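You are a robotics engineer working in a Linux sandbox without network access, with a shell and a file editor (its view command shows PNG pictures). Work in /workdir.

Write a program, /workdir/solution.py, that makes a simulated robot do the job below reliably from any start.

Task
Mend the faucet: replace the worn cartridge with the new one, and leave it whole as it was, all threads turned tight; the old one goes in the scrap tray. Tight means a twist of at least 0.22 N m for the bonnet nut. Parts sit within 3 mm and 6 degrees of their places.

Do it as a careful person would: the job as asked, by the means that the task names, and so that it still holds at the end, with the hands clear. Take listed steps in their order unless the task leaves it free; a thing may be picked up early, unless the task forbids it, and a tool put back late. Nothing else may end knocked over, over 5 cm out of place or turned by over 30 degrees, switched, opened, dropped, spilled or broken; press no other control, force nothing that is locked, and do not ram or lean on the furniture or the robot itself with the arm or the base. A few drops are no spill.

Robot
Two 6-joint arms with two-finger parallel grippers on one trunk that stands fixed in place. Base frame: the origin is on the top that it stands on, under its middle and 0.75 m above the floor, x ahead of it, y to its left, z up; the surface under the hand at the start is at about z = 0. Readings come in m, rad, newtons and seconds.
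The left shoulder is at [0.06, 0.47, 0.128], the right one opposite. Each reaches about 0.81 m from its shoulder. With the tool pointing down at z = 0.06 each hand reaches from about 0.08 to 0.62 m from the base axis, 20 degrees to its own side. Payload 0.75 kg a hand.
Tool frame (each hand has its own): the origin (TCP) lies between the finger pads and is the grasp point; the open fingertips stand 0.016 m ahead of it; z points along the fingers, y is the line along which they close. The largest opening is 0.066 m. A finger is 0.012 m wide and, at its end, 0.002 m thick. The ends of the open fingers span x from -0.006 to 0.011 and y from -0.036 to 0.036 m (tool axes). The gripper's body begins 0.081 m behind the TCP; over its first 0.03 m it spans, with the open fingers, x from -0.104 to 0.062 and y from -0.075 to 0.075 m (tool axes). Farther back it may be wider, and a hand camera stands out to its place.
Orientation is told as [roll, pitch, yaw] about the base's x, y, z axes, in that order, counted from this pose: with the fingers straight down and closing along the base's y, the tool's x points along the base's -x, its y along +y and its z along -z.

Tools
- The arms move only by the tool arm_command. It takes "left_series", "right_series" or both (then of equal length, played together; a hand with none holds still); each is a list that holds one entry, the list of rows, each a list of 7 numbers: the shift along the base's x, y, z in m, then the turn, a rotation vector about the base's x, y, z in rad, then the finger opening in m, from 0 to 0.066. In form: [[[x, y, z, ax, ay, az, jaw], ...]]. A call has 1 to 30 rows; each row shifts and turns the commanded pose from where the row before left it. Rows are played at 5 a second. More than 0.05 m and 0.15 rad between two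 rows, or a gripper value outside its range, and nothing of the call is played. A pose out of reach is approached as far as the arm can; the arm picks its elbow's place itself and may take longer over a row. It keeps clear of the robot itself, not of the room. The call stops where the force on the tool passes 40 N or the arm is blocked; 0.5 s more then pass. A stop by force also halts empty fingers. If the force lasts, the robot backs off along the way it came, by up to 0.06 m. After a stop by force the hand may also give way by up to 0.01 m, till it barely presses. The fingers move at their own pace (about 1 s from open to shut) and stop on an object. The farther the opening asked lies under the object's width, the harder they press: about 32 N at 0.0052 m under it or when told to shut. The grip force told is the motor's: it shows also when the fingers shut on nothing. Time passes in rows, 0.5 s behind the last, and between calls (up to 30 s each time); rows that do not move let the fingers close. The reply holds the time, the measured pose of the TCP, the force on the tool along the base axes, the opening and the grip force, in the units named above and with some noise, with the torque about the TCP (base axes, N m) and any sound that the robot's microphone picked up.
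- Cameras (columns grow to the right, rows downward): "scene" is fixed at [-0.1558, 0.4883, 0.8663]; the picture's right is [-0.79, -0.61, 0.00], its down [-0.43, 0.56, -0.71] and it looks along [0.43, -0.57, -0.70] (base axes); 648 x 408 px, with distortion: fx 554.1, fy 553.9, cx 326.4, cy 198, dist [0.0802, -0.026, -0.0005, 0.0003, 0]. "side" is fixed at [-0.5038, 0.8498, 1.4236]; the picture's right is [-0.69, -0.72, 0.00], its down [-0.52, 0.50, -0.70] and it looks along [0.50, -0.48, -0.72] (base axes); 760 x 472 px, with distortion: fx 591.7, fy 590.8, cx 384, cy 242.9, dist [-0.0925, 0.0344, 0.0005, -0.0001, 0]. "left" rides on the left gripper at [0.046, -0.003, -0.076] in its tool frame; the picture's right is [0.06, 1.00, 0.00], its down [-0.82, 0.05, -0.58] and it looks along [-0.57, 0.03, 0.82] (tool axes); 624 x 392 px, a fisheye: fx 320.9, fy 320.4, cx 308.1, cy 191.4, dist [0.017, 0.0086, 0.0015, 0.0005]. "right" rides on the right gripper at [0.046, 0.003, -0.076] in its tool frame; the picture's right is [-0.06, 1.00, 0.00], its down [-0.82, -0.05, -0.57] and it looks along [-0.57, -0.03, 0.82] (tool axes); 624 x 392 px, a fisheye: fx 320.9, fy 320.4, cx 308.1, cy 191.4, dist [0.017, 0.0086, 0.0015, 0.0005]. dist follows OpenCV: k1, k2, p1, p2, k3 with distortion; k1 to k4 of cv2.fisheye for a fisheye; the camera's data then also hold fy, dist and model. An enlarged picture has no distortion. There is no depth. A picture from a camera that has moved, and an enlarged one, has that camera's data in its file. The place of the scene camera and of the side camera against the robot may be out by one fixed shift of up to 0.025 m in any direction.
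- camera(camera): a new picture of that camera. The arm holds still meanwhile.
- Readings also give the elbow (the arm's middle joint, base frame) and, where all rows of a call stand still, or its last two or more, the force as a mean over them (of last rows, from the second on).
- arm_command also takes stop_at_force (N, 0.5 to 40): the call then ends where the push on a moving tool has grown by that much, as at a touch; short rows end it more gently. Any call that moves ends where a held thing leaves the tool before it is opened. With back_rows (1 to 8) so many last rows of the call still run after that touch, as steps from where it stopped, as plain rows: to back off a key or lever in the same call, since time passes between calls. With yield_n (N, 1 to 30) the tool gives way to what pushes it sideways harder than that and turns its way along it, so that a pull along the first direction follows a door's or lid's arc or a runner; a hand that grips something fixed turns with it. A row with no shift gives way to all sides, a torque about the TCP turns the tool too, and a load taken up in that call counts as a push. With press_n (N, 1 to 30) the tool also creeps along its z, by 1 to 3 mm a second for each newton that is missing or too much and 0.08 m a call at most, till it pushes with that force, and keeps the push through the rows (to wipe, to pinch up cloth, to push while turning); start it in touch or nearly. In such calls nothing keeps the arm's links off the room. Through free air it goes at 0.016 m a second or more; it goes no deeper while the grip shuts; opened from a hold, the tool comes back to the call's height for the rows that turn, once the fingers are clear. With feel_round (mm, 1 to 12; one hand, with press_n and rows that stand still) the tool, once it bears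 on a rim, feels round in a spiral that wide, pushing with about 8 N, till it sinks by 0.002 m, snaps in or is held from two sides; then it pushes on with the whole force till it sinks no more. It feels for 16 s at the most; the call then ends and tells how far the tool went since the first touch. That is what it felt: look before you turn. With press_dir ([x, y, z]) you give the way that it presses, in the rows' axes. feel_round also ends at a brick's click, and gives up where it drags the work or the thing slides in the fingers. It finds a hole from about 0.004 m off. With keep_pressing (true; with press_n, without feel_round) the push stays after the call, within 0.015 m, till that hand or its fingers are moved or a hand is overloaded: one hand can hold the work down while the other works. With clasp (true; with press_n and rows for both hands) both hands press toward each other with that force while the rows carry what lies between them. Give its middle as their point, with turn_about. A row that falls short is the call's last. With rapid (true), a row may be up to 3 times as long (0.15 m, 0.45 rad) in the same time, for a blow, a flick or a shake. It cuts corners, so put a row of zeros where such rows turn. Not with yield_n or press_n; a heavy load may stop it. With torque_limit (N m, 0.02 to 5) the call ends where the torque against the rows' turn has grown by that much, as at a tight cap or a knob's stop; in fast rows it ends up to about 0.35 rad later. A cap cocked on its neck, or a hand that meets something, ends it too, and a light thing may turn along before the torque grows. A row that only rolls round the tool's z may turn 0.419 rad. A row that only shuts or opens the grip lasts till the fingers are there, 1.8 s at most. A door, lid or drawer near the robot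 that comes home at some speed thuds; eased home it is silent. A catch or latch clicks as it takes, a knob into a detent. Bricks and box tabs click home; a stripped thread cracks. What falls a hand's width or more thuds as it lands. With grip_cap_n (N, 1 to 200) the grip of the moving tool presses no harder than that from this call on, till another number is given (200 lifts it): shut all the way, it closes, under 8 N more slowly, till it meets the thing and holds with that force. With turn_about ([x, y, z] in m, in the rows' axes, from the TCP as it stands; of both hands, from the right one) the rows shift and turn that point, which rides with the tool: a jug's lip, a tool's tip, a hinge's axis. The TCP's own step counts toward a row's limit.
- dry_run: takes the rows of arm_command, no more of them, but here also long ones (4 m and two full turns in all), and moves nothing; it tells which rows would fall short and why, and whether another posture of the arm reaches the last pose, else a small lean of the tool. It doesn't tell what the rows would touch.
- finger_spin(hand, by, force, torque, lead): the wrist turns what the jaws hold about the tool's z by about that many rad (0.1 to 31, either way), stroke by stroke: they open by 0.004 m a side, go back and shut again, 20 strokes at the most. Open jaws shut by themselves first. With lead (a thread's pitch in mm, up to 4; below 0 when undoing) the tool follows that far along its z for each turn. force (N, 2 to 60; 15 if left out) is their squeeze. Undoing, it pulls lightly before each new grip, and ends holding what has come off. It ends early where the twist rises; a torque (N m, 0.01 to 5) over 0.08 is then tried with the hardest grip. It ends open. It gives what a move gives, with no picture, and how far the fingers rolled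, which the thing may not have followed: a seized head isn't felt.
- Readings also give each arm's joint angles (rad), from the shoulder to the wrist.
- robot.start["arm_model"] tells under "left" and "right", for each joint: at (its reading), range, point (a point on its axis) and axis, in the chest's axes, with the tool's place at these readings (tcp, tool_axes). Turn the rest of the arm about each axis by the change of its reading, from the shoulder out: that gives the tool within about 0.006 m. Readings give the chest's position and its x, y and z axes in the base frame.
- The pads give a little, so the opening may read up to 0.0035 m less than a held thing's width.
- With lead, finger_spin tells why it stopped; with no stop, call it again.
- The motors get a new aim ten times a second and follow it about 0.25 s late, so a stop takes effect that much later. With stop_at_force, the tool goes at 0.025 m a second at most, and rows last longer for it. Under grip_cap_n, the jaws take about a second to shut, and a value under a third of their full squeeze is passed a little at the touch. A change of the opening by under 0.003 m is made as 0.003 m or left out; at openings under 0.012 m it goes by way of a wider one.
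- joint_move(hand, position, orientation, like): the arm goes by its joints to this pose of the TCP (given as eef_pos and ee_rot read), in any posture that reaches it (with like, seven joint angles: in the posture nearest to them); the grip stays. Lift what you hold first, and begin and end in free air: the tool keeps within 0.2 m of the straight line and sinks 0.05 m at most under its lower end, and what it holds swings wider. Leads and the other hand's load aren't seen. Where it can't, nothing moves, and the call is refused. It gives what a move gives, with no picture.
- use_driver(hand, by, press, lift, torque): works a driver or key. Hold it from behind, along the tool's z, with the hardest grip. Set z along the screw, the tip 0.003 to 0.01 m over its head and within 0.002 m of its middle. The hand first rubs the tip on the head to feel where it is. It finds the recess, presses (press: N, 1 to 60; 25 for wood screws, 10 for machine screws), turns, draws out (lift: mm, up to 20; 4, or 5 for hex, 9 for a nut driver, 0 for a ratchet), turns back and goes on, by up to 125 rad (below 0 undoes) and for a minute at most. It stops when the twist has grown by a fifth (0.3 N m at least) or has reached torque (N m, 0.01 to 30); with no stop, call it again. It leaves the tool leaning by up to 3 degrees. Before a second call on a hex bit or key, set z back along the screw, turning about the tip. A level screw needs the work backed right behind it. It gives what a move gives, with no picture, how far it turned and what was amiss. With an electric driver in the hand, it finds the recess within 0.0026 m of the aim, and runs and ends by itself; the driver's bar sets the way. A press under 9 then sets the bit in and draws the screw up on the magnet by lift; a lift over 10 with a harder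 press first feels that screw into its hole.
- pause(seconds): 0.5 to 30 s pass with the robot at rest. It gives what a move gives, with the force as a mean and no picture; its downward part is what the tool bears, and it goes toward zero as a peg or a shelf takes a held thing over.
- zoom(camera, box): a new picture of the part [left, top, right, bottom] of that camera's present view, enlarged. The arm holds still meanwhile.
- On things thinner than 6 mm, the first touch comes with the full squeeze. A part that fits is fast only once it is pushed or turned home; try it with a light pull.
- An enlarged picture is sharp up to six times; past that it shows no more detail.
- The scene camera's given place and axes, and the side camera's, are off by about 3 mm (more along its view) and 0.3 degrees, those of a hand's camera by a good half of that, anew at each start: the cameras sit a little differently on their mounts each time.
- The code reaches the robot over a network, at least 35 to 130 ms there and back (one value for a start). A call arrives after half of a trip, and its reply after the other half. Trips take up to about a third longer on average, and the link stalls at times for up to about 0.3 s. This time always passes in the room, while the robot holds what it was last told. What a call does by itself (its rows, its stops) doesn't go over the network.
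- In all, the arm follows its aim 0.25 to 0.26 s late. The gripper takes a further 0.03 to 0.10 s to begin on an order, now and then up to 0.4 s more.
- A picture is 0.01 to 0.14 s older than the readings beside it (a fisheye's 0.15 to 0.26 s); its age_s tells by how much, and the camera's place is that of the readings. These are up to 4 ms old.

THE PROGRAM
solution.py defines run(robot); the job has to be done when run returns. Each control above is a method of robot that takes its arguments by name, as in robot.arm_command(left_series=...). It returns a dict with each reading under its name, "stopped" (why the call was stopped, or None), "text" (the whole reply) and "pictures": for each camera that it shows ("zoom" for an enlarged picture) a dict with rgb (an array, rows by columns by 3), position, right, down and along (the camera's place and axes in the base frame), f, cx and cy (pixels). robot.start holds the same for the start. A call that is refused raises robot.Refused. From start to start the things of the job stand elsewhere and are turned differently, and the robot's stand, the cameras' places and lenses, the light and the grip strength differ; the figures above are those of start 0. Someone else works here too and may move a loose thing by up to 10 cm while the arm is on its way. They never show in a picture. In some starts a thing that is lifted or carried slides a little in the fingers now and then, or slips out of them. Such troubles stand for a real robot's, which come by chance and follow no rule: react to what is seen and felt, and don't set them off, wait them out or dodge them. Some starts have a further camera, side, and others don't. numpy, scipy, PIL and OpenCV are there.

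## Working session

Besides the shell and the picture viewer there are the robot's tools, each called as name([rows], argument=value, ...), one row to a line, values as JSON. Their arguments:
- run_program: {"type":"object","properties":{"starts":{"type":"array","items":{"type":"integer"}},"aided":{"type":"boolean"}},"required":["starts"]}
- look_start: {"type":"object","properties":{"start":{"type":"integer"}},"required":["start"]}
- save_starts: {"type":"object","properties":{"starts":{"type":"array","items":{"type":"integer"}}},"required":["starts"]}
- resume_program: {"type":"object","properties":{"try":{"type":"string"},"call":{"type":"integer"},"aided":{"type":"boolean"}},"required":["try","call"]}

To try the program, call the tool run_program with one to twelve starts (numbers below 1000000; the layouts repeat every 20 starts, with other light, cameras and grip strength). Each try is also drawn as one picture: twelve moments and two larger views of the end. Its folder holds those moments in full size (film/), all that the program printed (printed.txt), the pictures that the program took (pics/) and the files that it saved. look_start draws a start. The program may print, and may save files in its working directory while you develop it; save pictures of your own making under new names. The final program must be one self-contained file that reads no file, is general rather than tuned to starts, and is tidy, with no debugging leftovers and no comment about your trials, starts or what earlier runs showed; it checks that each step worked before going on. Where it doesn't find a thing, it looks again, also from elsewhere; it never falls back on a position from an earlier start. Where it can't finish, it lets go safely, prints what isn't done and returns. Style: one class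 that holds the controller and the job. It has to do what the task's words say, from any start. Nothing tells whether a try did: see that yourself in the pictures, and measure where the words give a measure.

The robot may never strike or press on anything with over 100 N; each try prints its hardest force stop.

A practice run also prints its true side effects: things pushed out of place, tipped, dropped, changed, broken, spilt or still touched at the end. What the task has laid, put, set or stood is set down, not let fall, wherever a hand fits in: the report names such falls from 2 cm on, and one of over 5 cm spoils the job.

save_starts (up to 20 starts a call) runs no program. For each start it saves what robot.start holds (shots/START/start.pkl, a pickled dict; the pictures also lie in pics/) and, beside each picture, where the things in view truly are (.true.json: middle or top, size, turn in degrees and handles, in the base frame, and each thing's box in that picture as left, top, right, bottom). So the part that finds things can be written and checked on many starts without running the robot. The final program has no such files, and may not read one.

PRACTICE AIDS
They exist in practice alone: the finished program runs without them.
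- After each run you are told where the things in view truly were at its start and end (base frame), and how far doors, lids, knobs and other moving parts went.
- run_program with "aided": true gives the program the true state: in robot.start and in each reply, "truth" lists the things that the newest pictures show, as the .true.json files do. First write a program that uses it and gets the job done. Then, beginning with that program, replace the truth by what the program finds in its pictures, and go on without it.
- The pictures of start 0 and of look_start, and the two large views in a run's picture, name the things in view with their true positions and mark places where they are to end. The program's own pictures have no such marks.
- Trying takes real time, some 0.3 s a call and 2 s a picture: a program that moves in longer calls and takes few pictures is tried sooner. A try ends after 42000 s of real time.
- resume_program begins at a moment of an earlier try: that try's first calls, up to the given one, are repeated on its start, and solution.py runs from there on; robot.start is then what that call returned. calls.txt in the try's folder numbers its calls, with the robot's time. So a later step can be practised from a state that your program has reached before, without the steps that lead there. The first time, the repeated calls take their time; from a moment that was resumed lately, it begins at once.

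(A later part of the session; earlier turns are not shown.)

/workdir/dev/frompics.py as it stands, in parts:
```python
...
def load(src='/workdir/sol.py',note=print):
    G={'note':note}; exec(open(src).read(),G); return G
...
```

run_program(starts=[101,106,107,100,103,105], aided=true)

```text
start 101: the program ran to its end; ended at 653 s after 371 calls; force stops 3, the hardest at 46 N; side effects: none; picture: runs/035_start101/film.png
truly, at the start (base frame, m): spare faucet middle [0.177, -0.023, 0.05], turned -62.0 degrees; new cartridge middle [0.225, 0.183, 0.042], turned 123.0 degrees; trim dome middle [0.204, -0.009, 0.105], turned -62.0 degrees; mixer lever middle [0.18, -0.021, 0.144], turned -62.0 degrees; scrap tray top [0.26, -0.23, 0.004], turned -78.0 degrees; faucet leaflet middle [0.463, 0.023, 0.133], turned -92.0 degrees; scrap tray middle [0.26, -0.23, 0.013], turned -78.0 degrees; parts tray middle [0.26, 0.245, 0.005], turned -90.0 degrees
truly, at the end (base frame, m): spare faucet middle [0.177, -0.035, 0.05], turned -56.0 degrees; new cartridge middle [0.225, 0.183, 0.042], turned 123.0 degrees; trim dome middle [0.202, -0.018, 0.105], turned -57.0 degrees; mixer lever middle [0.108, -0.198, 0.018], turned -89.0 degrees; worn cartridge middle [0.202, -0.018, 0.104], turned -56.0 degrees; scrap tray top [0.26, -0.23, 0.004], turned -78.0 degrees; scrap tray middle [0.26, -0.23, 0.013], turned -78.0 degrees; parts tray middle [0.26, 0.245, 0.005], turned -90.0 degrees; orange t-shirt middle [0.336, 0.503, 0.036], its own corners (two of the hem, then the upper outer ends) [[0.34, 0.424, 0.005], [0.332, 0.496, 0.005], [0.434, 0.552, 0.005], [0.259, 0.448, 0.005]], the middle of its top edge [0.359, 0.587, 0.009], 21%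 lying open; washing tub middle [0.345, 0.5, 0.035], turned -90.0 degrees; faucet leaflet middle [0.463, 0.023, 0.133], turned -92.0 degrees
Trouble: the lever dropped.
Trouble: the left hand was stopped on its way.
Trouble: the left hand was stopped on its way.
Trouble: the left hand was stopped on its way.
372 <run_path>.End

start 106: the program ran to its end; ended at 4349 s after 4360 calls; force stops 0; side effects: none; picture: runs/035_start106/film.png
truly, at the start (base frame, m): spare faucet middle [0.296, -0.104, 0.05], turned -114.0 degrees; new cartridge middle [0.348, 0.1, 0.042], turned 136.0 degrees; trim dome middle [0.323, -0.116, 0.105], turned -114.0 degrees; mixer lever middle [0.299, -0.105, 0.144], turned -114.0 degrees; scrap tray top [0.371, -0.347, 0.004], turned -85.0 degrees; parts tray middle [0.345, 0.153, 0.005], turned -89.0 degrees; scrap tray middle [0.371, -0.347, 0.013], turned -85.0 degrees; faucet leaflet middle [0.579, -0.104, 0.133], turned -85.0 degrees
truly, at the end (base frame, m): spare faucet middle [0.296, -0.104, 0.05], turned -114.0 degrees; new cartridge middle [0.348, 0.1, 0.042], turned 136.0 degrees; trim dome middle [0.323, -0.116, 0.105], turned -114.0 degrees; mixer lever middle [0.141, -0.365, 0.015], turned 151.0 degrees; worn cartridge middle [0.323, -0.116, 0.104], turned -114.0 degrees; scrap tray top [0.371, -0.347, 0.004], turned -85.0 degrees; scrap tray middle [0.371, -0.347, 0.013], turned -85.0 degrees; orange t-shirt middle [0.436, 0.403, 0.036], its own corners (two of the hem, then the upper outer ends) [[0.44, 0.324, 0.005], [0.432, 0.396, 0.005], [0.534, 0.452, 0.005], [0.359, 0.348, 0.005]], the middle of its top edge [0.459, 0.487, 0.009], 21% lying open; washing tub middle [0.445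, 0.4, 0.035], turned -90.0 degrees; parts tray middle [0.345, 0.153, 0.005], turned -89.0 degrees
Trouble: the lever dropped.
Trouble: the lever could not be gripped.
Trouble: the lever could not be gripped.
Trouble: the lever could not be gripped.
Trouble: the lever could not be gripped.
Trouble: the lever could not be gripped.
Trouble: the lever could not be gripped.
Not done: remove the lever, remove the dome, remove the nut, remove the worn cartridge, fit the new cartridge, fit the nut, fit the dome, fit the lever

start 107: the program ran to its end; ended at 271 s after 169 calls; force stops 0; side effects: none; picture: runs/035_start107/film.png
truly, at the start (base frame, m): spare faucet middle [0.179, -0.044, 0.05], turned -91.0 degrees; new cartridge middle [0.236, 0.129, 0.042], turned 146.0 degrees; trim dome middle [0.208, -0.045, 0.105], turned -91.0 degrees; mixer lever middle [0.182, -0.044, 0.144], turned -91.0 degrees; scrap tray top [0.238, -0.299, 0.004], turned -101.0 degrees; faucet leaflet middle [0.464, -0.013, 0.133], turned -92.0 degrees; scrap tray middle [0.238, -0.299, 0.013], turned -101.0 degrees; parts tray middle [0.26, 0.195, 0.005], turned -90.0 degrees
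truly, at the end (base frame, m): spare faucet middle [0.18, -0.047, 0.05], turned -92.0 degrees; new cartridge middle [0.236, 0.129, 0.042], turned 146.0 degrees; trim dome middle [0.209, -0.048, 0.105], turned -92.0 degrees; bonnet nut middle [0.21, -0.048, 0.102], turned -92.0 degrees; mixer lever middle [0.117, -0.205, 0.018], turned -90.0 degrees; worn cartridge middle [0.21, -0.048, 0.104], turned -92.0 degrees; scrap tray middle [0.238, -0.299, 0.013], turned -101.0 degrees; orange t-shirt middle [0.336, 0.453, 0.036], its own corners (two of the hem, then the upper outer ends) [[0.34, 0.374, 0.005], [0.332, 0.446, 0.005], [0.434, 0.502, 0.005], [0.259, 0.398, 0.005]], the middle of its top edge [0.359, 0.537, 0.009], 21% lying open; washing tub middle [0.345, 0.45, 0.035], turned -90.0 degrees; faucet leaflet middle [0.464, -0.013, 0.133], turned -92.0 degrees; parts tray middle [0.26, 0.195, 0.005], turned -90.0 degrees
Trouble: the lever dropped.
170 <run_path>.End

start 100: the program ran to its end; ended at 322 s after 203 calls; force stops 0; side effects: none; picture: runs/035_start100/film.png
truly, at the start (base frame, m): spare faucet middle [0.339, -0.077, 0.05], turned -90.0 degrees; new cartridge middle [0.307, 0.145, 0.042], turned 156.0 degrees; trim dome middle [0.368, -0.077, 0.105], turned -90.0 degrees; mixer lever middle [0.342, -0.077, 0.144], turned -90.0 degrees; scrap tray top [0.368, -0.296, 0.004], turned -90.0 degrees; scrap tray middle [0.368, -0.296, 0.013], turned -90.0 degrees; parts tray middle [0.351, 0.206, 0.005], turned -94.0 degrees; faucet leaflet middle [0.566, -0.048, 0.133], turned -87.0 degrees
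truly, at the end (base frame, m): spare faucet middle [0.339, -0.079, 0.05], turned -90.0 degrees; new cartridge middle [0.307, 0.145, 0.042], turned 156.0 degrees; trim dome middle [0.368, -0.079, 0.105], turned -90.0 degrees; mixer lever middle [0.178, -0.151, 0.018], turned -90.0 degrees; worn cartridge middle [0.368, -0.079, 0.104], turned -90.0 degrees; scrap tray top [0.368, -0.296, 0.004], turned -90.0 degrees; scrap tray middle [0.368, -0.296, 0.013], turned -90.0 degrees; parts tray middle [0.351, 0.206, 0.005], turned -94.0 degrees; orange t-shirt middle [0.436, 0.453, 0.036], its own corners (two of the hem, then the upper outer ends) [[0.44, 0.374, 0.005], [0.432, 0.446, 0.005], [0.534, 0.502, 0.005], [0.359, 0.398, 0.005]], the middle of its top edge [0.459, 0.537, 0.009], 21% lying open; washing tub middle [0.445, 0.45, 0.035], turned -90.0 degrees; faucet leaflet middle [0.566, -0.048, 0.133], turned -87.0 degrees
Trouble: the lever dropped.
204 <run_path>.End

start 103: the program ran to its end; ended at 378 s after 236 calls; force stops 0; side effects: none; picture: runs/035_start103/film.png
truly, at the start (base frame, m): spare faucet middle [0.201, 0.035, 0.05], turned -49.0 degrees; new cartridge middle [0.293, 0.276, 0.042], turned -157.0 degrees; trim dome middle [0.223, 0.054, 0.105], turned -49.0 degrees; mixer lever middle [0.203, 0.037, 0.144], turned -49.0 degrees; scrap tray top [0.324, -0.178, 0.004], turned -79.0 degrees; scrap tray middle [0.324, -0.178, 0.013], turned -79.0 degrees; parts tray middle [0.269, 0.289, 0.005], turned -79.0 degrees; faucet leaflet middle [0.533, 0.071, 0.133], turned -91.0 degrees
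truly, at the end (base frame, m): spare faucet middle [0.201, 0.038, 0.05], turned -47.0 degrees; new cartridge middle [0.293, 0.276, 0.042], turned -157.0 degrees; trim dome middle [0.223, 0.058, 0.105], turned -47.0 degrees; mixer lever middle [0.093, 0.184, 0.018], turned -90.0 degrees; worn cartridge middle [0.223, 0.058, 0.104], turned -47.0 degrees; scrap tray top [0.324, -0.178, 0.004], turned -79.0 degrees; parts tray middle [0.269, 0.289, 0.005], turned -79.0 degrees; scrap tray middle [0.324, -0.178, 0.013], turned -79.0 degrees; faucet leaflet middle [0.533, 0.071, 0.133], turned -91.0 degrees
Trouble: the lever dropped.
237 <run_path>.End

start 105: the program ran to its end; ended at 296 s after 180 calls; force stops 0; side effects: none; picture: runs/035_start105/film.png
truly, at the start (base frame, m): spare faucet middle [0.273, -0.017, 0.05], turned -53.0 degrees; new cartridge middle [0.401, 0.205, 0.042], turned -4.0 degrees; trim dome middle [0.296, 0.001, 0.105], turned -53.0 degrees; mixer lever middle [0.275, -0.015, 0.144], turned -53.0 degrees; scrap tray top [0.365, -0.267, 0.004], turned -79.0 degrees; scrap tray middle [0.365, -0.267, 0.013], turned -79.0 degrees; parts tray middle [0.341, 0.242, 0.005], turned -90.0 degrees; faucet leaflet middle [0.573, -0.025, 0.133], turned -88.0 degrees
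truly, at the end (base frame, m): spare faucet middle [0.273, -0.017, 0.05], turned -53.0 degrees; new cartridge middle [0.401, 0.205, 0.042], turned -4.0 degrees; trim dome middle [0.296, 0.001, 0.105], turned -53.0 degrees; bonnet nut middle [0.296, 0.001, 0.102], turned -53.0 degrees; mixer lever middle [0.354, -0.138, 0.018], turned -89.0 degrees; worn cartridge middle [0.296, 0.001, 0.104], turned -53.0 degrees; scrap tray top [0.365, -0.267, 0.004], turned -79.0 degrees; scrap tray middle [0.365, -0.267, 0.013], turned -79.0 degrees; faucet leaflet middle [0.573, -0.025, 0.133], turned -88.0 degrees; orange t-shirt middle [0.436, 0.503, 0.036], its own corners (two of the hem, then the upper outer ends) [[0.44, 0.424, 0.005], [0.432, 0.496, 0.005], [0.534, 0.552, 0.005], [0.359, 0.448, 0.005]], the middle of its top edge [0.459, 0.587, 0.009], 21% lying open; washing tub middle [0.445, 0.5, 0.035], turned -90.0 degrees; parts tray middle [0.341, 0.242, 0.005], turned -90.0 degrees
Trouble: the lever dropped.
181 <run_path>.End
```

```bash
cd /workdir; for r in 101 106; do echo == $r; grep -E '#|STOP|stop' runs/035_start$r/out.txt | grep -vE '# (stock|park)' | sed -E 's/\[\([0-9].*\)\] //' | cut -c1-190 | head -70; done
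```

```text
== 101
    # {'left': np.float64(0.0010868597701648832), 'right': np.float64(0.0010729019746681977)}
    # faucet [203.3  -6.5  -0.3] 28.0 0.45
    # miss [-0.6  0.3 -0.9]
    # DROP lever
    # TROUBLE the lever dropped 
    # spot [ 0.064 -0.06   0.   ] 174.54382219453916 0.3138801835116859
    # spot [ 0.144 -0.132  0.   ] 85.52540162240788 0.1113868479593115
    # spot [ 0.144  -0.132   0.0235] 46.638804494219414 0.10417775418294314
    # spot [ 0.2041 -0.009   0.128 ] 85.99757130535754 0.14129733213345438
    # spot [ 0.2041 -0.009   0.138 ] 127.99142573403223 0.12563891520620651
    # spot [ 0.2041 -0.009   0.152 ] 150.56358922471804 0.14583139449417237
    # grip left (6, 15) 23.7 19.6 5
    # along [-1.6 -0.9  2.4] [-0.2  0.5 -1. ] 0.38 0.24 [ 0.0656 -0.0666  0.0261]
    # miss [  3.   -2.2 -17.1]
    # miss [  1.2  -4.8 -16.8]
154 l move<steer<descend p=[ 63.2 -69.   45.5] z=[-5.5 -1.1] yaw=-43.2 F=[-0.3, 1.1, -0.7] Tz=0.02 o=0.0659 ['stopped in row 2 (left hand): the force on the tool passed its limit at 46 N (th
    # TROUBLE the left hand was stopped on its way 
    # spot [ 0.064 -0.06   0.   ] 174.93986800576403 0.3118240349047431
    # spot [ 0.148 -0.132  0.   ] 87.73645343780021 0.10878904775244651
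    # spot [ 0.148  -0.132   0.0235] 87.06955756949925 0.11654924032146549
    # spot [ 0.2038 -0.0102  0.128 ] 85.34690708066661 0.10891500490164542
    # spot [ 0.2038 -0.0102  0.138 ] 105.22581944140512 0.0952390206291957
    # spot [ 0.2038 -0.0102  0.152 ] 150.1724255017476 0.1322685468681207
    # grip left (6, 15) 23.1 19.0 5
    # along [-1.8 -1.4  1.9] [ 0.   0.4 -0.3] 0.39 0.23 [ 0.0656 -0.0675  0.0267]
    # miss [  3.6  -3.2 -11.6]
235 l move<steer<descend p=[ 61.9 -67.8  41.2] z=[-5.5 -0.9] yaw=-44.1 F=[0.2, -5.6, 1.4] Tz=0.02 o=0.0659 ['stopped in row 2 (left hand): the force on the tool passed its limit at 40 N (the
    # TROUBLE the left hand was stopped on its way 
    # spot [ 0.064 -0.06   0.   ] 174.93986800576403 0.3118240349047431
    # spot [ 0.148 -0.132  0.   ] 87.73645343780021 0.10878904775244651
    # spot [ 0.148  -0.132   0.0235] 87.06955756949925 0.11654924032146549
    # spot [ 0.2038 -0.0102  0.128 ] 85.34690708066661 0.10891500490164542
    # spot [ 0.2038 -0.0102  0.138 ] 105.22581944140512 0.0952390206291957
    # spot [ 0.2038 -0.0102  0.152 ] 150.1724255017476 0.1322685468681207
    # grip left (6, 15) 23.1 19.0 5
    # along [-1.8 -1.5  1.7] [ 0.1  0.5 -0.2] 0.39 0.19 [ 0.0656 -0.0676  0.0269]
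    # miss [  3.   -2.8 -11. ]
    # miss [  2.6  -3.4 -10.6]
276 l move<steer<descend p=[ 63.1 -70.7  40.5] z=[-5.3 -1.4] yaw=-44.8 F=[0.2, -7.0, 1.0] Tz=0.02 o=0.0659 ['stopped in row 2 (left hand): the force on the tool passed its limit at 42 N (the
    # TROUBLE the left hand was stopped on its way 
    # spot [ 0.064 -0.06   0.   ] 174.93986800576403 0.3118240349047431
    # spot [ 0.148 -0.132  0.   ] 87.73645343780021 0.10878904775244651
    # spot [ 0.148  -0.132   0.0235] 87.06955756949925 0.11654924032146549
    # spot [ 0.2038 -0.0102  0.128 ] 85.34690708066661 0.10891500490164542
    # spot [ 0.2038 -0.0102  0.138 ] 105.22581944140512 0.0952390206291957
    # spot [ 0.2038 -0.0102  0.152 ] 150.1724255017476 0.1322685468681207
    # grip left (6, 15) 23.1 19.0 5
    # along [-1.1 -1.   2.2] [ 0.2  0.7 -0.2] 0.39 0.22 [ 0.0653 -0.0667  0.0264]
    # miss [ 3.2 -3.6  1.6]
    # miss [ 4.2 -0.7  2.1]
    # miss [ 1.6 -2.2 -3.5]
    # seize 0.0379
    # hold lever [0.5 1.2 1.5] [ 0.3 -0.6 -1.7] 0.29
    # along [ 2.7 -0.   4. ] [0.7 0.9 1.2] 0.38 0.22 [0.2808 0.0124 0.2845]
    # miss [-0.2  0.4 -0. ]
    # seize 0.0379
    # hold lever [ 0.4 -1.2  1.3] [-0.1  0.6  0.8] 0.41
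    # hold lever [ 0.3  0.  -0.2] [-0.2  0.1  0.3] 0.4
    # set [ 135.8 -195.5   -0.7]
    # lever [ 136.5 -195.7    0. ] 1.1 0.4
    # Traceback (most recent call last):
== 106
    # {'left': np.float64(0.0010422687710179585), 'right': np.float64(0.00044006631441641594)}
    # faucet [ 321.2 -119.5   -0.1] -24.6 0.39
    # miss [ 0.6 -0.1  0.5]
    # DROP lever
    # TROUBLE the lever dropped 
    # spot [ 0.152 -0.384  0.   ] 88.43362456287757 0.2685552255423293
    # spot [ 0.272 -0.068  0.   ] 91.72927397734526 0.05301013632422209
    # spot [ 0.272  -0.068   0.0235] 92.30694436959695 0.08396066044922393
    # spot [ 0.322  -0.1203  0.128 ] 85.5254837588043 0.16473321055102724
    # spot [ 0.322  -0.1203  0.138 ] 174.88738892027047 0.1224186732707258
    # spot [ 0.322  -0.1203  0.152 ] 49.121771933392246 0.11558537399254792
    # grip right (3, 8) 12.5 2.7 21
    # along [ 1.2  1.2 -1.7] [-0.1  2.   1.4] 0.28 0.16 [ 0.1495 -0.3957  0.0188]
    # miss [ -1.6   2.2 -54.6]
    # miss [ -0.3  -0.4 -55.9]
    # miss [ -0.4   0.2 -55.2]
    # seize 0.0
    # spot [ 0.1546 -0.388  -0.003 ] 91.7783337687907 0.3385863579184745
    # grip right (3, 8) 13.2 3.3 21
    # along [ 1.4 -0.6 -3.9] [-0.   1.   0.5] 0.28 0.13 [ 0.1497 -0.3968  0.0204]
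    # miss [ -1.4   0.7 -43.4]
    # miss [ -1.   -0.3 -45.4]
    # miss [ -1.2   0.1 -44.7]
    # seize 0.0
    # spot [ 0.1529 -0.3878 -0.0036] 91.94846623710538 0.3548043274031503
    # grip right (3, 8) 12.9 3.0 21
    # along [ 1.7 -0.7 -4.1] [-0.1  1.   0.5] 0.27 0.11 [ 0.15   -0.3973  0.0209]
    # miss [ -0.6   0.2 -46.7]
    # miss [ -1.    0.2 -43.9]
    # miss [ -0.7   0.2 -44.9]
    # seize 0.0
    # spot [ 0.1532 -0.3881 -0.0033] 92.11146390584481 0.3606602165570905
    # TROUBLE the lever could not be gripped 
    # spot [ 0.152 -0.384  0.   ] 87.20451265965033 0.28384663726708664
    # spot [ 0.272 -0.068  0.   ] 102.71678430325989 0.05954747599164434
    # spot [ 0.272  -0.068   0.0235] 176.02565479876287 0.07412546956112759
    # spot [ 0.322  -0.1202  0.128 ] 165.18536778734457 0.13325646385458004
    # spot [ 0.322  -0.1202  0.138 ] 174.99170214852035 0.14309719790866512
    # spot [ 0.322  -0.1202  0.152 ] 173.7882648764811 0.1319989904576003
    # grip right (3, 8) 12.2 2.3 20
    # along [ 1.3  1.7 -2.3] [0.1 2.2 1.7] 0.29 0.12 [ 0.1497 -0.3956  0.0193]
    # miss [  2.9   4.4 -66.2]
    # miss [ -0.5  -0.4 -57.2]
    # miss [ -1.1   0.5 -56.9]
    # seize 0.0
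    # spot [ 0.1551 -0.3879 -0.0031] 92.25484414756545 0.36111100832381476
    # grip right (3, 8) 12.2 2.3 21
    # along [ 0.5 -0.  -0.2] [-0.4 -0.3  0.8] 0.26 0.16 [ 0.1489 -0.3955  0.0178]
    # miss [ -0.9   0.7 -46.9]
    # miss [ -0.9  -0.1 -49. ]
    # miss [ -1.3   0.5 -45.1]
    # seize 0.0
    # spot [ 0.1533 -0.3882 -0.003 ] 92.48364672267992 0.3593492579340809
    # grip right (3, 8) 12.8 2.9 21
    # along [ 1.5 -0.2 -3.4] [-0.   0.6  0.2] 0.27 0.14 [ 0.1493 -0.3971  0.0207]
    # miss [ -1.9  -0.2 -44.4]
    # miss [ -1.2   0.2 -42.3]
    # miss [ -1.   -0.8 -46.2]
    # seize 0.0
    # spot [ 0.1531 -0.3883 -0.0033] 92.53140443215061 0.36224173251322467
    # TROUBLE the lever could not be gripped 
    # spot [ 0.148 -0.38   0.   ] 88.5509887630512 0.2628838968088081
    # spot [ 0.272 -0.068  0.   ] 71.63502720880957 0.053807527931467716
    # spot [ 0.272  -0.068   0.0235] 93.35899821598083 0.08717729829579406
    # spot [ 0.3221 -0.1203  0.128 ] 170.53880875415945 0.1489253073937744
    # spot [ 0.3221 -0.1203  0.138 ] 88.35919369433712 0.14733448727876072
    # spot [ 0.3221 -0.1203  0.152 ] 88.36536367155743 0.13615743168554068
    # grip right (3, 8) 13.0 3.1 21
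    # along [ 1.3  0.4 -2.9] [0.4 1.7 0.5] 0.28 0.14 [ 0.1499 -0.3962  0.0194]
    # miss [  1.3   1.1 -65.1]
```

View /workdir/runs/035_start101/film.png

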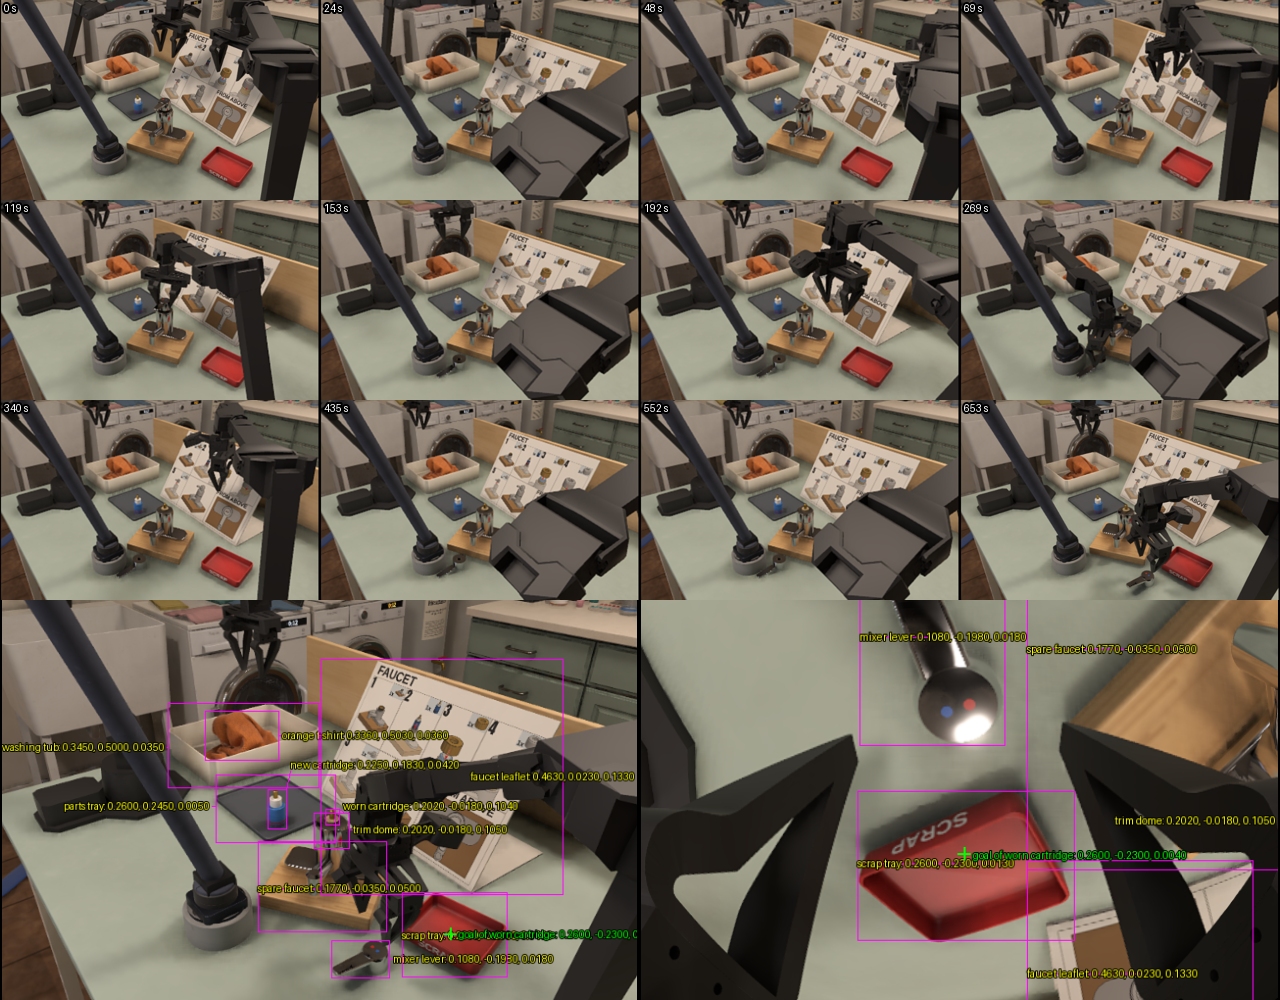

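```bash
cd /workdir; grep -n -m1 '# along' runs/035_start106/out.txt; awk '/# along/{c++} c==1' runs/035_start106/out.txt | cut -c1-330 | head -40; echo; awk '/# along/{c++} c==1' runs/035_start101/out.txt | cut -c1-420 | head -36
```

```text
154:    # along [ 1.2  1.2 -1.7] [-0.1  2.   1.4] 0.28 0.16 [ 0.1495 -0.3957  0.0188]
    # along [ 1.2  1.2 -1.7] [-0.1  2.   1.4] 0.28 0.16 [ 0.1495 -0.3957  0.0188]
135 r move<steer<descend p=[ 175.  -397.8   82. ] z=[-16.9  12. ] yaw=59.9 F=[0.8, -1.1, 4.6] Tz=0.06 o=0.0661 
136 r move<steer<descend p=[ 174.9 -397.8   81.9] z=[-16.9  12. ] yaw=59.9 F=[0.1, -0.2, 3.7] Tz=0.06 o=0.0661 
137 r move<steer<descend p=[ 174.8 -397.8   81.8] z=[-16.9  12. ] yaw=59.9 F=[-0.3, -0.1, 3.5] Tz=0.05 o=0.0661 
138 r move<steer<descend p=[ 174.7 -397.8   81.7] z=[-16.9  12. ] yaw=59.9 F=[0.3, -0.6, 2.7] Tz=0.08 o=0.0661 
139 r move<steer<descend p=[ 174.6 -397.8   81.6] z=[-16.9  12. ] yaw=59.9 F=[0.4, -0.4, 1.6] Tz=0.07 o=0.0661 
140 r move<steer<descend p=[ 174.5 -397.9   81.5] z=[-16.9  11.9] yaw=59.8 F=[0.1, -0.8, 2.5] Tz=0.1 o=0.0661 
141 r move<steer<descend p=[ 174.4 -397.7   81.4] z=[-16.9  11.9] yaw=59.7 F=[1.4, -0.2, 1.9] Tz=-0.03 o=0.0661 
142 r move<steer<descend p=[ 174.3 -397.7   81.3] z=[-16.9  11.9] yaw=59.7 F=[1.8, -0.2, 1.7] Tz=0.0 o=0.0661 
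143 r move<steer<descend p=[ 174.3 -397.7   81.3] z=[-16.9  11.9] yaw=59.7 F=[0.4, -0.2, 0.7] Tz=-0.01 o=0.0661 
144 r move<steer<descend p=[ 174.2 -397.7   81.3] z=[-16.9  11.9] yaw=59.7 F=[0.9, 0.1, 1.4] Tz=-0.04 o=0.0661 
145 r move<steer<descend p=[ 174.1 -397.7   81.2] z=[-16.9  11.9] yaw=59.7 F=[0.7, -0.4, 0.3] Tz=-0.01 o=0.0661 
146 r move<steer<descend p=[ 174.  -397.7   81.2] z=[-16.9  11.9] yaw=59.7 F=[0.9, -0.5, 0.5] Tz=0.01 o=0.0661 
147 r move<steer<descend p=[ 174.  -397.8   81.2] z=[-16.9  11.9] yaw=59.7 F=[0.2, 0.1, 0.9] Tz=0.03 o=0.0661 
148 r move<steer<descend p=[ 173.9 -397.8   81.1] z=[-16.9  11.9] yaw=59.7 F=[0.7, -0.2, 0.1] Tz=0.0 o=0.0661 
149 r move<steer<descend p=[ 173.9 -397.8   81.1] z=[-16.9  11.9] yaw=59.7 F=[0.5, -1.1, 0.1] Tz=-0.03 o=0.0661 
150 r move<steer<descend p=[ 173.8 -397.9   81.6] z=[-17.   11.8] yaw=59.7 F=[1.3, -1.3, -0.4] Tz=0.02 o=0.0661 
151 r move<steer<descend p=[ 173.8 -397.9   81.6] z=[-17.   11.8] yaw=59.7 F=[0.4, -0.4, 0.4] Tz=0.0 o=0.0661 
152 r move<steer<descend p=[ 173.8 -397.9   81.5] z=[-17.   11.8] yaw=59.7 F=[0.9, 0.6, 0.8] Tz=-0.01 o=0.0661 
153 r move<steer<descend p=[ 173.7 -397.9   81.5] z=[-17.   11.8] yaw=59.7 F=[0.2, -0.9, -0.4] Tz=0.01 o=0.0661 
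154 r move<steer<descend p=[ 173.7 -397.9   81.5] z=[-17.   11.8] yaw=59.7 F=[0.3, -0.5, 0.5] Tz=-0.01 o=0.0661 
155 r move<steer<descend p=[ 173.6 -397.9   81.5] z=[-17.   11.8] yaw=59.7 F=[1.0, -0.5, 0.2] Tz=0.01 o=0.0661 
156 r move<steer<descend p=[ 173.6 -397.9   81.5] z=[-17.   11.8] yaw=59.7 F=[0.9, -1.2, 0.4] Tz=0.01 o=0.0661 
157 r move<steer<descend p=[ 173.6 -397.9   81.5] z=[-17.   11.8] yaw=59.7 F=[0.3, 0.2, -0.6] Tz=0.01 o=0.0661 
158 r move<steer<descend p=[ 173.5 -397.9   81.4] z=[-17.   11.8] yaw=59.7 F=[0.0, -0.1, -0.3] Tz=0.04 o=0.0661 
159 r move<steer<descend p=[ 173.5 -397.9   81.4] z=[-17.1  11.9] yaw=59.8 F=[1.1, -0.1, 0.2] Tz=-0.01 o=0.0661 
160 r move<steer<descend p=[ 173.5 -397.9   81.4] z=[-17.1  11.9] yaw=59.8 F=[0.2, -0.3, 0.3] Tz=0.04 o=0.0661 
161 r move<steer<descend p=[ 173.5 -397.9   81.4] z=[-17.1  11.9] yaw=59.8 F=[1.8, 0.3, 0.3] Tz=-0.02 o=0.0661 
162 r move<steer<descend p=[ 173.4 -397.9   81.4] z=[-17.1  11.9] yaw=59.8 F=[0.2, 0.1, 0.0] Tz=-0.04 o=0.0661 
163 r move<steer<descend p=[ 173.4 -397.9   81.4] z=[-17.1  11.9] yaw=59.8 F=[0.2, -0.3, 1.0] Tz=0.01 o=0.0661 
164 r move<steer<descend p=[ 173.4 -397.9   81.4] z=[-17.1  11.9] yaw=59.8 F=[0.0, -1.4, -0.1] Tz=0.02 o=0.0661 
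165 r move<steer<descend p=[ 173.4 -397.8   81.4] z=[-17.1  11.9] yaw=59.8 F=[0.2, -1.1, 0.8] Tz=0.0 o=0.0661 
166 r move<steer<descend p=[ 173.4 -397.8   81.4] z=[-17.1  11.9] yaw=59.8 F=[0.4, 0.4, 0.5] Tz=0.02 o=0.0661 
167 r move<steer<descend p=[ 173.3 -397.8   81.3] z=[-17.1  11.9] yaw=59.8 F=[-0.1, 0.0, 0.5] Tz=0.01 o=0.0661 
168 r move<steer<descend p=[ 173.3 -397.8   81.3] z=[-17.1  11.9] yaw=59.8 F=[-0.2, -0.2, 0.6] Tz=0.0 o=0.0661 
169 r move<steer<descend p=[ 173.3 -397.8   81.3] z=[-17.1  11.9] yaw=59.8 F=[0.1, -0.1, 1.3] Tz=0.0 o=0.0661 
170 r move<steer<descend p=[ 173.3 -397.8   81.3] z=[-17.1  11.9] yaw=59.8 F=[0.9, -0.2, 0.2] Tz=0.02 o=0.0661 
171 r move<steer<descend p=[ 173.3 -397.8   81.3] z=[-17.1  11.9] yaw=59.8 F=[0.2, 0.5, 0.1] Tz=-0.01 o=0.0661 
172 r move<steer<descend p=[ 173.3 -397.8   81.3] z=[-17.1  11.9] yaw=59.8 F=[0.2, -0.2, 0.2] Tz=0.01 o=0.0661 
173 r move<steer<descend p=[ 173.3 -397.8   81.3] z=[-17.1  11.9] yaw=59.8 F=[0.5, -0.9, 1.0] Tz=0.03 o=0.0661 

    # along [-1.6 -0.9  2.4] [-0.2  0.5 -1. ] 0.38 0.24 [ 0.0656 -0.0666  0.0261]
135 l move<steer<descend p=[ 72.1 -65.6  79.8] z=[-5.4 -0.3] yaw=-44.7 F=[0.2, -9.4, 0.9] Tz=-0.01 o=0.0659 
136 l move<steer<descend p=[ 70.6 -65.3  74.5] z=[-5.5 -0.5] yaw=-44.6 F=[0.8, -8.7, 0.5] Tz=-0.03 o=0.0659 
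137 l move<steer<descend p=[ 70.6 -65.8  71.3] z=[-5.4 -0.7] yaw=-44.5 F=[0.1, -1.8, 1.7] Tz=-0.07 o=0.0659 
138 l move<steer<descend p=[ 69.6 -67.7  70.2] z=[-5.5 -1.2] yaw=-44.1 F=[-0.1, -1.5, 3.2] Tz=-0.02 o=0.0659 
139 l move<steer<descend p=[ 68.1 -67.3  64.7] z=[-6.  -0.9] yaw=-44.3 F=[0.3, -1.3, 3.3] Tz=0.0 o=0.0659 
140 l move<steer<descend p=[ 68.1 -66.1  58.7] z=[-5.7 -0.6] yaw=-44.3 F=[-0.5, -1.7, 2.9] Tz=0.02 o=0.0659 
141 l move<steer<descend p=[ 66.9 -65.8  53.2] z=[-5.7 -0.6] yaw=-44.0 F=[-0.2, -1.3, 3.6] Tz=-0.01 o=0.0659 
142 l move<steer<descend p=[ 64.1 -64.5  47.2] z=[-5.7  0.4] yaw=-43.8 F=[-1.2, 14.2, 2.6] Tz=0.25 o=0.0659 
143 l move<steer<descend p=[ 63.9 -65.9  46.4] z=[-5.7 -0. ] yaw=-42.6 F=[-2.4, 7.7, 13.3] Tz=0.56 o=0.0659 
    # miss [  3.   -2.2 -17.1]
144 l move<steer<approach p=[ 63.2 -65.5  46. ] z=[-5.9  0.1] yaw=-43.3 F=[-3.8, 5.8, 5.4] Tz=0.55 o=0.0659 
145 l move<steer<approach p=[ 62.7 -64.4  45.9] z=[-5.9  0.3] yaw=-44.2 F=[-5.1, 10.6, 1.4] Tz=0.5 o=0.0659 
146 l move<steer<descend p=[ 62.7 -64.8  46. ] z=[-5.8  0. ] yaw=-43.8 F=[-4.9, 6.2, 13.7] Tz=0.88 o=0.0659 
147 l move<steer<descend p=[ 62.7 -65.3  46. ] z=[-5.8 -0.1] yaw=-43.4 F=[-5.3, 22.0, 16.5] Tz=1.03 o=0.0659 
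148 l move<steer<descend p=[ 63.3 -68.6  46.2] z=[-5.6 -1. ] yaw=-43.0 F=[-7.4, 15.4, 22.3] Tz=1.3 o=0.0659 
149 l move<steer<descend p=[ 63.3 -69.   46.2] z=[-5.5 -1.6] yaw=-43.0 F=[-6.9, 15.8, 28.6] Tz=1.45 o=0.0659 
    # miss [  1.2  -4.8 -16.8]
150 l move<steer<approach p=[ 62.  -66.5  46. ] z=[-5.8 -0.6] yaw=-45.1 F=[-7.6, 21.2, 16.5] Tz=1.12 o=0.0659 
151 l move<steer<approach p=[ 61.9 -66.   45.8] z=[-5.9 -0.1] yaw=-45.3 F=[-8.8, 20.3, 12.8] Tz=1.05 o=0.0659 
152 l move<steer<descend p=[ 61.9 -66.1  45.7] z=[-5.9  0.1] yaw=-45.4 F=[-9.7, 25.1, 20.7] Tz=1.18 o=0.0659 
153 l move<steer<descend p=[ 63.  -67.8  45.4] z=[-5.6 -0.6] yaw=-43.4 F=[-10.7, 17.4, 29.5] Tz=1.52 o=0.0659 
154 l move<steer<descend p=[ 63.2 -69.   45.5] z=[-5.5 -1.1] yaw=-43.2 F=[-0.3, 1.1, -0.7] Tz=0.02 o=0.0659 ['stopped in row 2 (left hand): the force on the tool passed its limit at 46 N (the readings are from after the stop); the commanded pose is now the measured one']
    # TROUBLE the left hand was stopped on its way 
155 l move<steer<back_off p=[ 63.  -67.4  56.1] z=[-5.6 -0. ] yaw=-43.5 F=[-0.5, 0.6, -3.8] Tz=0.01 o=0.0659 
156 l move<steer<back_off p=[ 62.9 -69.3  72.7] z=[-5.6 -0.3] yaw=-43.2 F=[0.2, -2.1, -3.8] Tz=0.0 o=0.0659 
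157 l move<steer<back_off p=[ 62.7 -69.2  92.2] z=[-5.6 -0.6] yaw=-42.9 F=[-0.6, -3.2, -4.3] Tz=0.06 o=0.0659 
158 l move<steer<back_off p=[ 63.7 -70.6 112.4] z=[-5.4 -0.9] yaw=-43.3 F=[1.4, -1.5, -4.7] Tz=0.01 o=0.0659 
159 l move<steer<back_off p=[ 63.1 -70.5 131.6] z=[-5.5 -1.2] yaw=-43.0 F=[0.0, -5.8, -2.5] Tz=0.01 o=0.0659 
160 l move<steer<back_off p=[ 63.4 -70.5 158.3] z=[-5.4 -1.7] yaw=-43.4 F=[0.1, 5.4, -2.4] Tz=-0.04 o=0.0659 
161 l move<steer<back_off p=[ 63.7 -69.3 188.9] z=[-5.4 -2.3] yaw=-43.2 F=[0.2, 15.2, -5.1] Tz=0.01 o=0.0659 
162 l move<travel<stand_aside p=[240.7 479.5 284.8] z=[-0.  -0.9] yaw=-0.2 F=[-2.3, -0.5, -5.2] Tz=0.01 o=0.0659 
163 r move<travel<stand_aside p=[ 239.1 -480.3  279.4] z=[ 0.2 -0.1] yaw=0.1 F=[-2.6, 0.2, -2.8] Tz=0.01 o=0.0659 
164 l move<survey<attempt p=[148.3 322.1 279. ] z=[-14.5   1.1] yaw=0.1 F=[-1.5, 2.6, -3.7] Tz=-0.03 o=0.0659 
165 cam left |faucet [177, -25, 50] -62 0 |new [225, 183, 42] 123 0 |dome [203, -11, 105] -62 0 |lever [36, -64, 14] 89 175 |worn [203, -11, 104] -62 0
166 l move<survey<attempt p=[220.6 238.  241.6] z=[23.6 -4.7] yaw=-10.7 F=[0.2, -1.1, 3.6] Tz=0.07 o=0.0659 
```

```bash
cd /workdir; python3 - <<'E'
import pickle,numpy as np
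np.set_printoptions(precision=3,suppress=True,linewidth=200)
L=pickle.load(open('runs/035_start106/log.pkl','rb'))
for i in (132,133,135,140,170):
    n,k,r=L[i]; print(i,n,r.get('right_joint angles'),r.get('text','')[:420].replace('\n',' | '))
print(L[0][2]['arm_model']['right']['range'])
E
ls runs/035_start106/pics | sed -n 44,54p; rm -f runs/035_start106/log.pkl.bak; du -sh runs; df -h /workdir | tail -1
```

```text
132 arm_command [0.162, -0.616, 0.0, 2.248, 0.236, 1.726, -0.901] time: 235.0 | left_eef_pos: [0.2345, 0.4805, 0.2823] | left_ee_rot: [-0.019, 0.035, 0.013] | left_ft_force: [1.2, 0.4, 3.3] | left_wrist_torque: [-0.08, 0.19, -0.03] | left_opening: 0.0661 | left_grip_force: 0.1 | left_joint angles: [-0.08, -0.564, 0.0, 1.904, 0.017, 1.838, -0.063] | left_elbow: [-0.0499, 0.461, 0.4129] | right_eef_pos: [0.1829, -0.4033, 0.1993] | right_ee_rot: [0.316, -0.052, 1.065] | right_ft_force: [0.9, -1.0, 4.2] | rig
133 arm_command [0.188, -0.469, 0.0, 2.574, 0.251, 1.271, -0.997] time: 236.7 | left_eef_pos: [0.2345, 0.4805, 0.2821] | left_ee_rot: [-0.019, 0.035, 0.013] | left_ft_force: [1.8, 1.2, 2.8] | left_mean force: [1.48, 0.6, 2.49] | left_wrist_torque: [-0.06, 0.18, -0.04] | left_opening: 0.0661 | left_grip_force: 0.1 | left_joint angles: [-0.08, -0.564, 0.0, 1.904, 0.017, 1.838, -0.063] | left_elbow: [-0.0499, 0.461, 0.4129] | right_eef_pos: [0.1815, -0.3982, 0.0807] | right_ee_rot: [0.323, -0.05, 1.073] | ri
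135 arm_command [0.195, -0.461, 0.0, 2.576, 0.251, 1.26, -0.997] time: 237.8 | left_eef_pos: [0.2345, 0.4805, 0.2822] | left_ee_rot: [-0.019, 0.035, 0.013] | left_ft_force: [0.9, -0.1, 1.6] | left_wrist_torque: [-0.13, 0.17, -0.05] | left_opening: 0.0661 | left_grip_force: 0.1 | left_joint angles: [-0.08, -0.564, 0.0, 1.904, 0.017, 1.838, -0.063] | left_elbow: [-0.0499, 0.461, 0.4129] | right_eef_pos: [0.1814, -0.3975, 0.0786] | right_ee_rot: [0.325, -0.049, 1.079] | right_ft_force: [0.8, -1.1, 4.6] | ri
140 arm_command [0.195, -0.461, 0.0, 2.578, 0.251, 1.26, -0.997] time: 241.8 | left_eef_pos: [0.2344, 0.4805, 0.2819] | left_ee_rot: [-0.019, 0.035, 0.013] | left_ft_force: [0.9, 0.0, 2.6] | left_wrist_torque: [-0.06, 0.1, -0.04] | left_opening: 0.0661 | left_grip_force: 0.1 | left_joint angles: [-0.08, -0.564, 0.0, 1.906, 0.017, 1.838, -0.063] | left_elbow: [-0.0499, 0.461, 0.4129] | right_eef_pos: [0.1809, -0.3976, 0.0781] | right_ee_rot: [0.325, -0.047, 1.079] | right_ft_force: [0.1, -0.8, 2.5] | righ
170 arm_command [0.199, -0.461, 0.0, 2.581, 0.251, 1.26, -0.995] time: 267.3 | left_eef_pos: [0.2344, 0.4804, 0.2812] | left_ee_rot: [-0.019, 0.037, 0.012] | left_ft_force: [-0.1, 0.9, 0.3] | left_wrist_torque: [0.0, 0.05, -0.01] | left_opening: 0.0661 | left_grip_force: 0.0 | left_joint angles: [-0.079, -0.564, 0.0, 1.908, 0.016, 1.836, -0.063] | left_elbow: [-0.0499, 0.461, 0.4129] | right_eef_pos: [0.1797, -0.3975, 0.0779] | right_ee_rot: [0.328, -0.046, 1.078] | right_ft_force: [0.9, -0.2, 0.2] | rig
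[[-3.05433, 3.05433], [-1.81514, 1.22173], [0.0, 0.0], [0.03491, 3.10669], [-3.05433, 3.05433], [-1.8326, 2.19911], [-3.05433, 3.05433]]
048_right.png
051_right.json
051_right.png
053_right.json
053_right.png
055_right.json
055_right.png
058_right.json
058_right.png
064_right.json
064_right.png
7.3G	runs
/dev/vda        252G   11G   71G  13% /
```

```bash
cd /workdir; python3 - <<'E'
import pickle,glob,numpy as np
L=pickle.load(open('runs/035_start106/log.pkl','rb'))
print(L[140][2]['text'][-600:])
J=np.array([r['right_joint angles'] for n,k,r in L if 'right_joint angles' in r]); print(J.min(0),J.max(0))
del L
for f in sorted(glob.glob('runs/03[45]_*/log.pkl')+glob.glob('runs/02[89]_*/log.pkl')):
    if '035_start106' in f: continue
    L=pickle.load(open(f,'rb'))
    print(f[5:-8],[max(r[h+'_joint angles'][3] for n,k,r in L if h+'_joint angles' in r) for h in('left','right')],end='; ')
E
```

```text
f_pos: [0.1809, -0.3976, 0.0781]
right_ee_rot: [0.325, -0.047, 1.079]
right_ft_force: [0.1, -0.8, 2.5]
right_wrist_torque: [-0.02, 0.17, 0.1]
right_opening: 0.0661
right_grip_force: 0.2
right_joint angles: [0.195, -0.461, 0.0, 2.578, 0.251, 1.26, -0.997]
right_elbow: [-0.0191, -0.486, 0.4231]
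right hand out of reach, approached as far as the arm can: row 1 (row 1: the arm would meet the robot's body; short by 0.003 m and 0.017 rad)
right joints allow a turn about the tool's z of: [1.047, 0.0]
chest position: [-0.0001, 0.0, 0.1281]
chest axes: [[1.0, 0.0, 0.0], [0.0, 1.0, 0.0], [0.0, 0.0, 1.0]]
[-0.098 -0.632  0.     1.045 -0.543  0.593 -1.819] [1.698 0.377 0.    2.599 1.758 1.929 3.056]
028_start44 [2.012, 2.513]; 028_start46 [2.035, 2.351]; 028_start47 [2.005, 2.339]; 028_start54 [2.426, 2.016]; 028_start55 [2.154, 2.042]; 028_start57 [2.398, 2.018]; 028_start58 [2.011, 2.166]; 028_start62 [2.815, 2.068]; 029_start66 [2.012, 2.365]; 029_start74 [2.286, 2.018]; 029_start77 [2.175, 2.012]; 029_start82 [2.054, 2.131]; 029_start83 [2.258, 2.192]; 034_start100 [2.014, 2.066]; 034_start101 [2.014, 2.316]; 034_start103 [2.627, 2.014]; 034_start105 [2.005, 2.489]; 034_start106 [2.016, 2.594]; 034_start107 [2.019, 2.628]; 035_start100 [2.051, 2.047]; 035_start101 [2.196, 2.766]; 035_start103 [2.621, 2.011]; 035_start105 [2.011, 2.494]; 035_start107 [2.025, 2.663]; 
```

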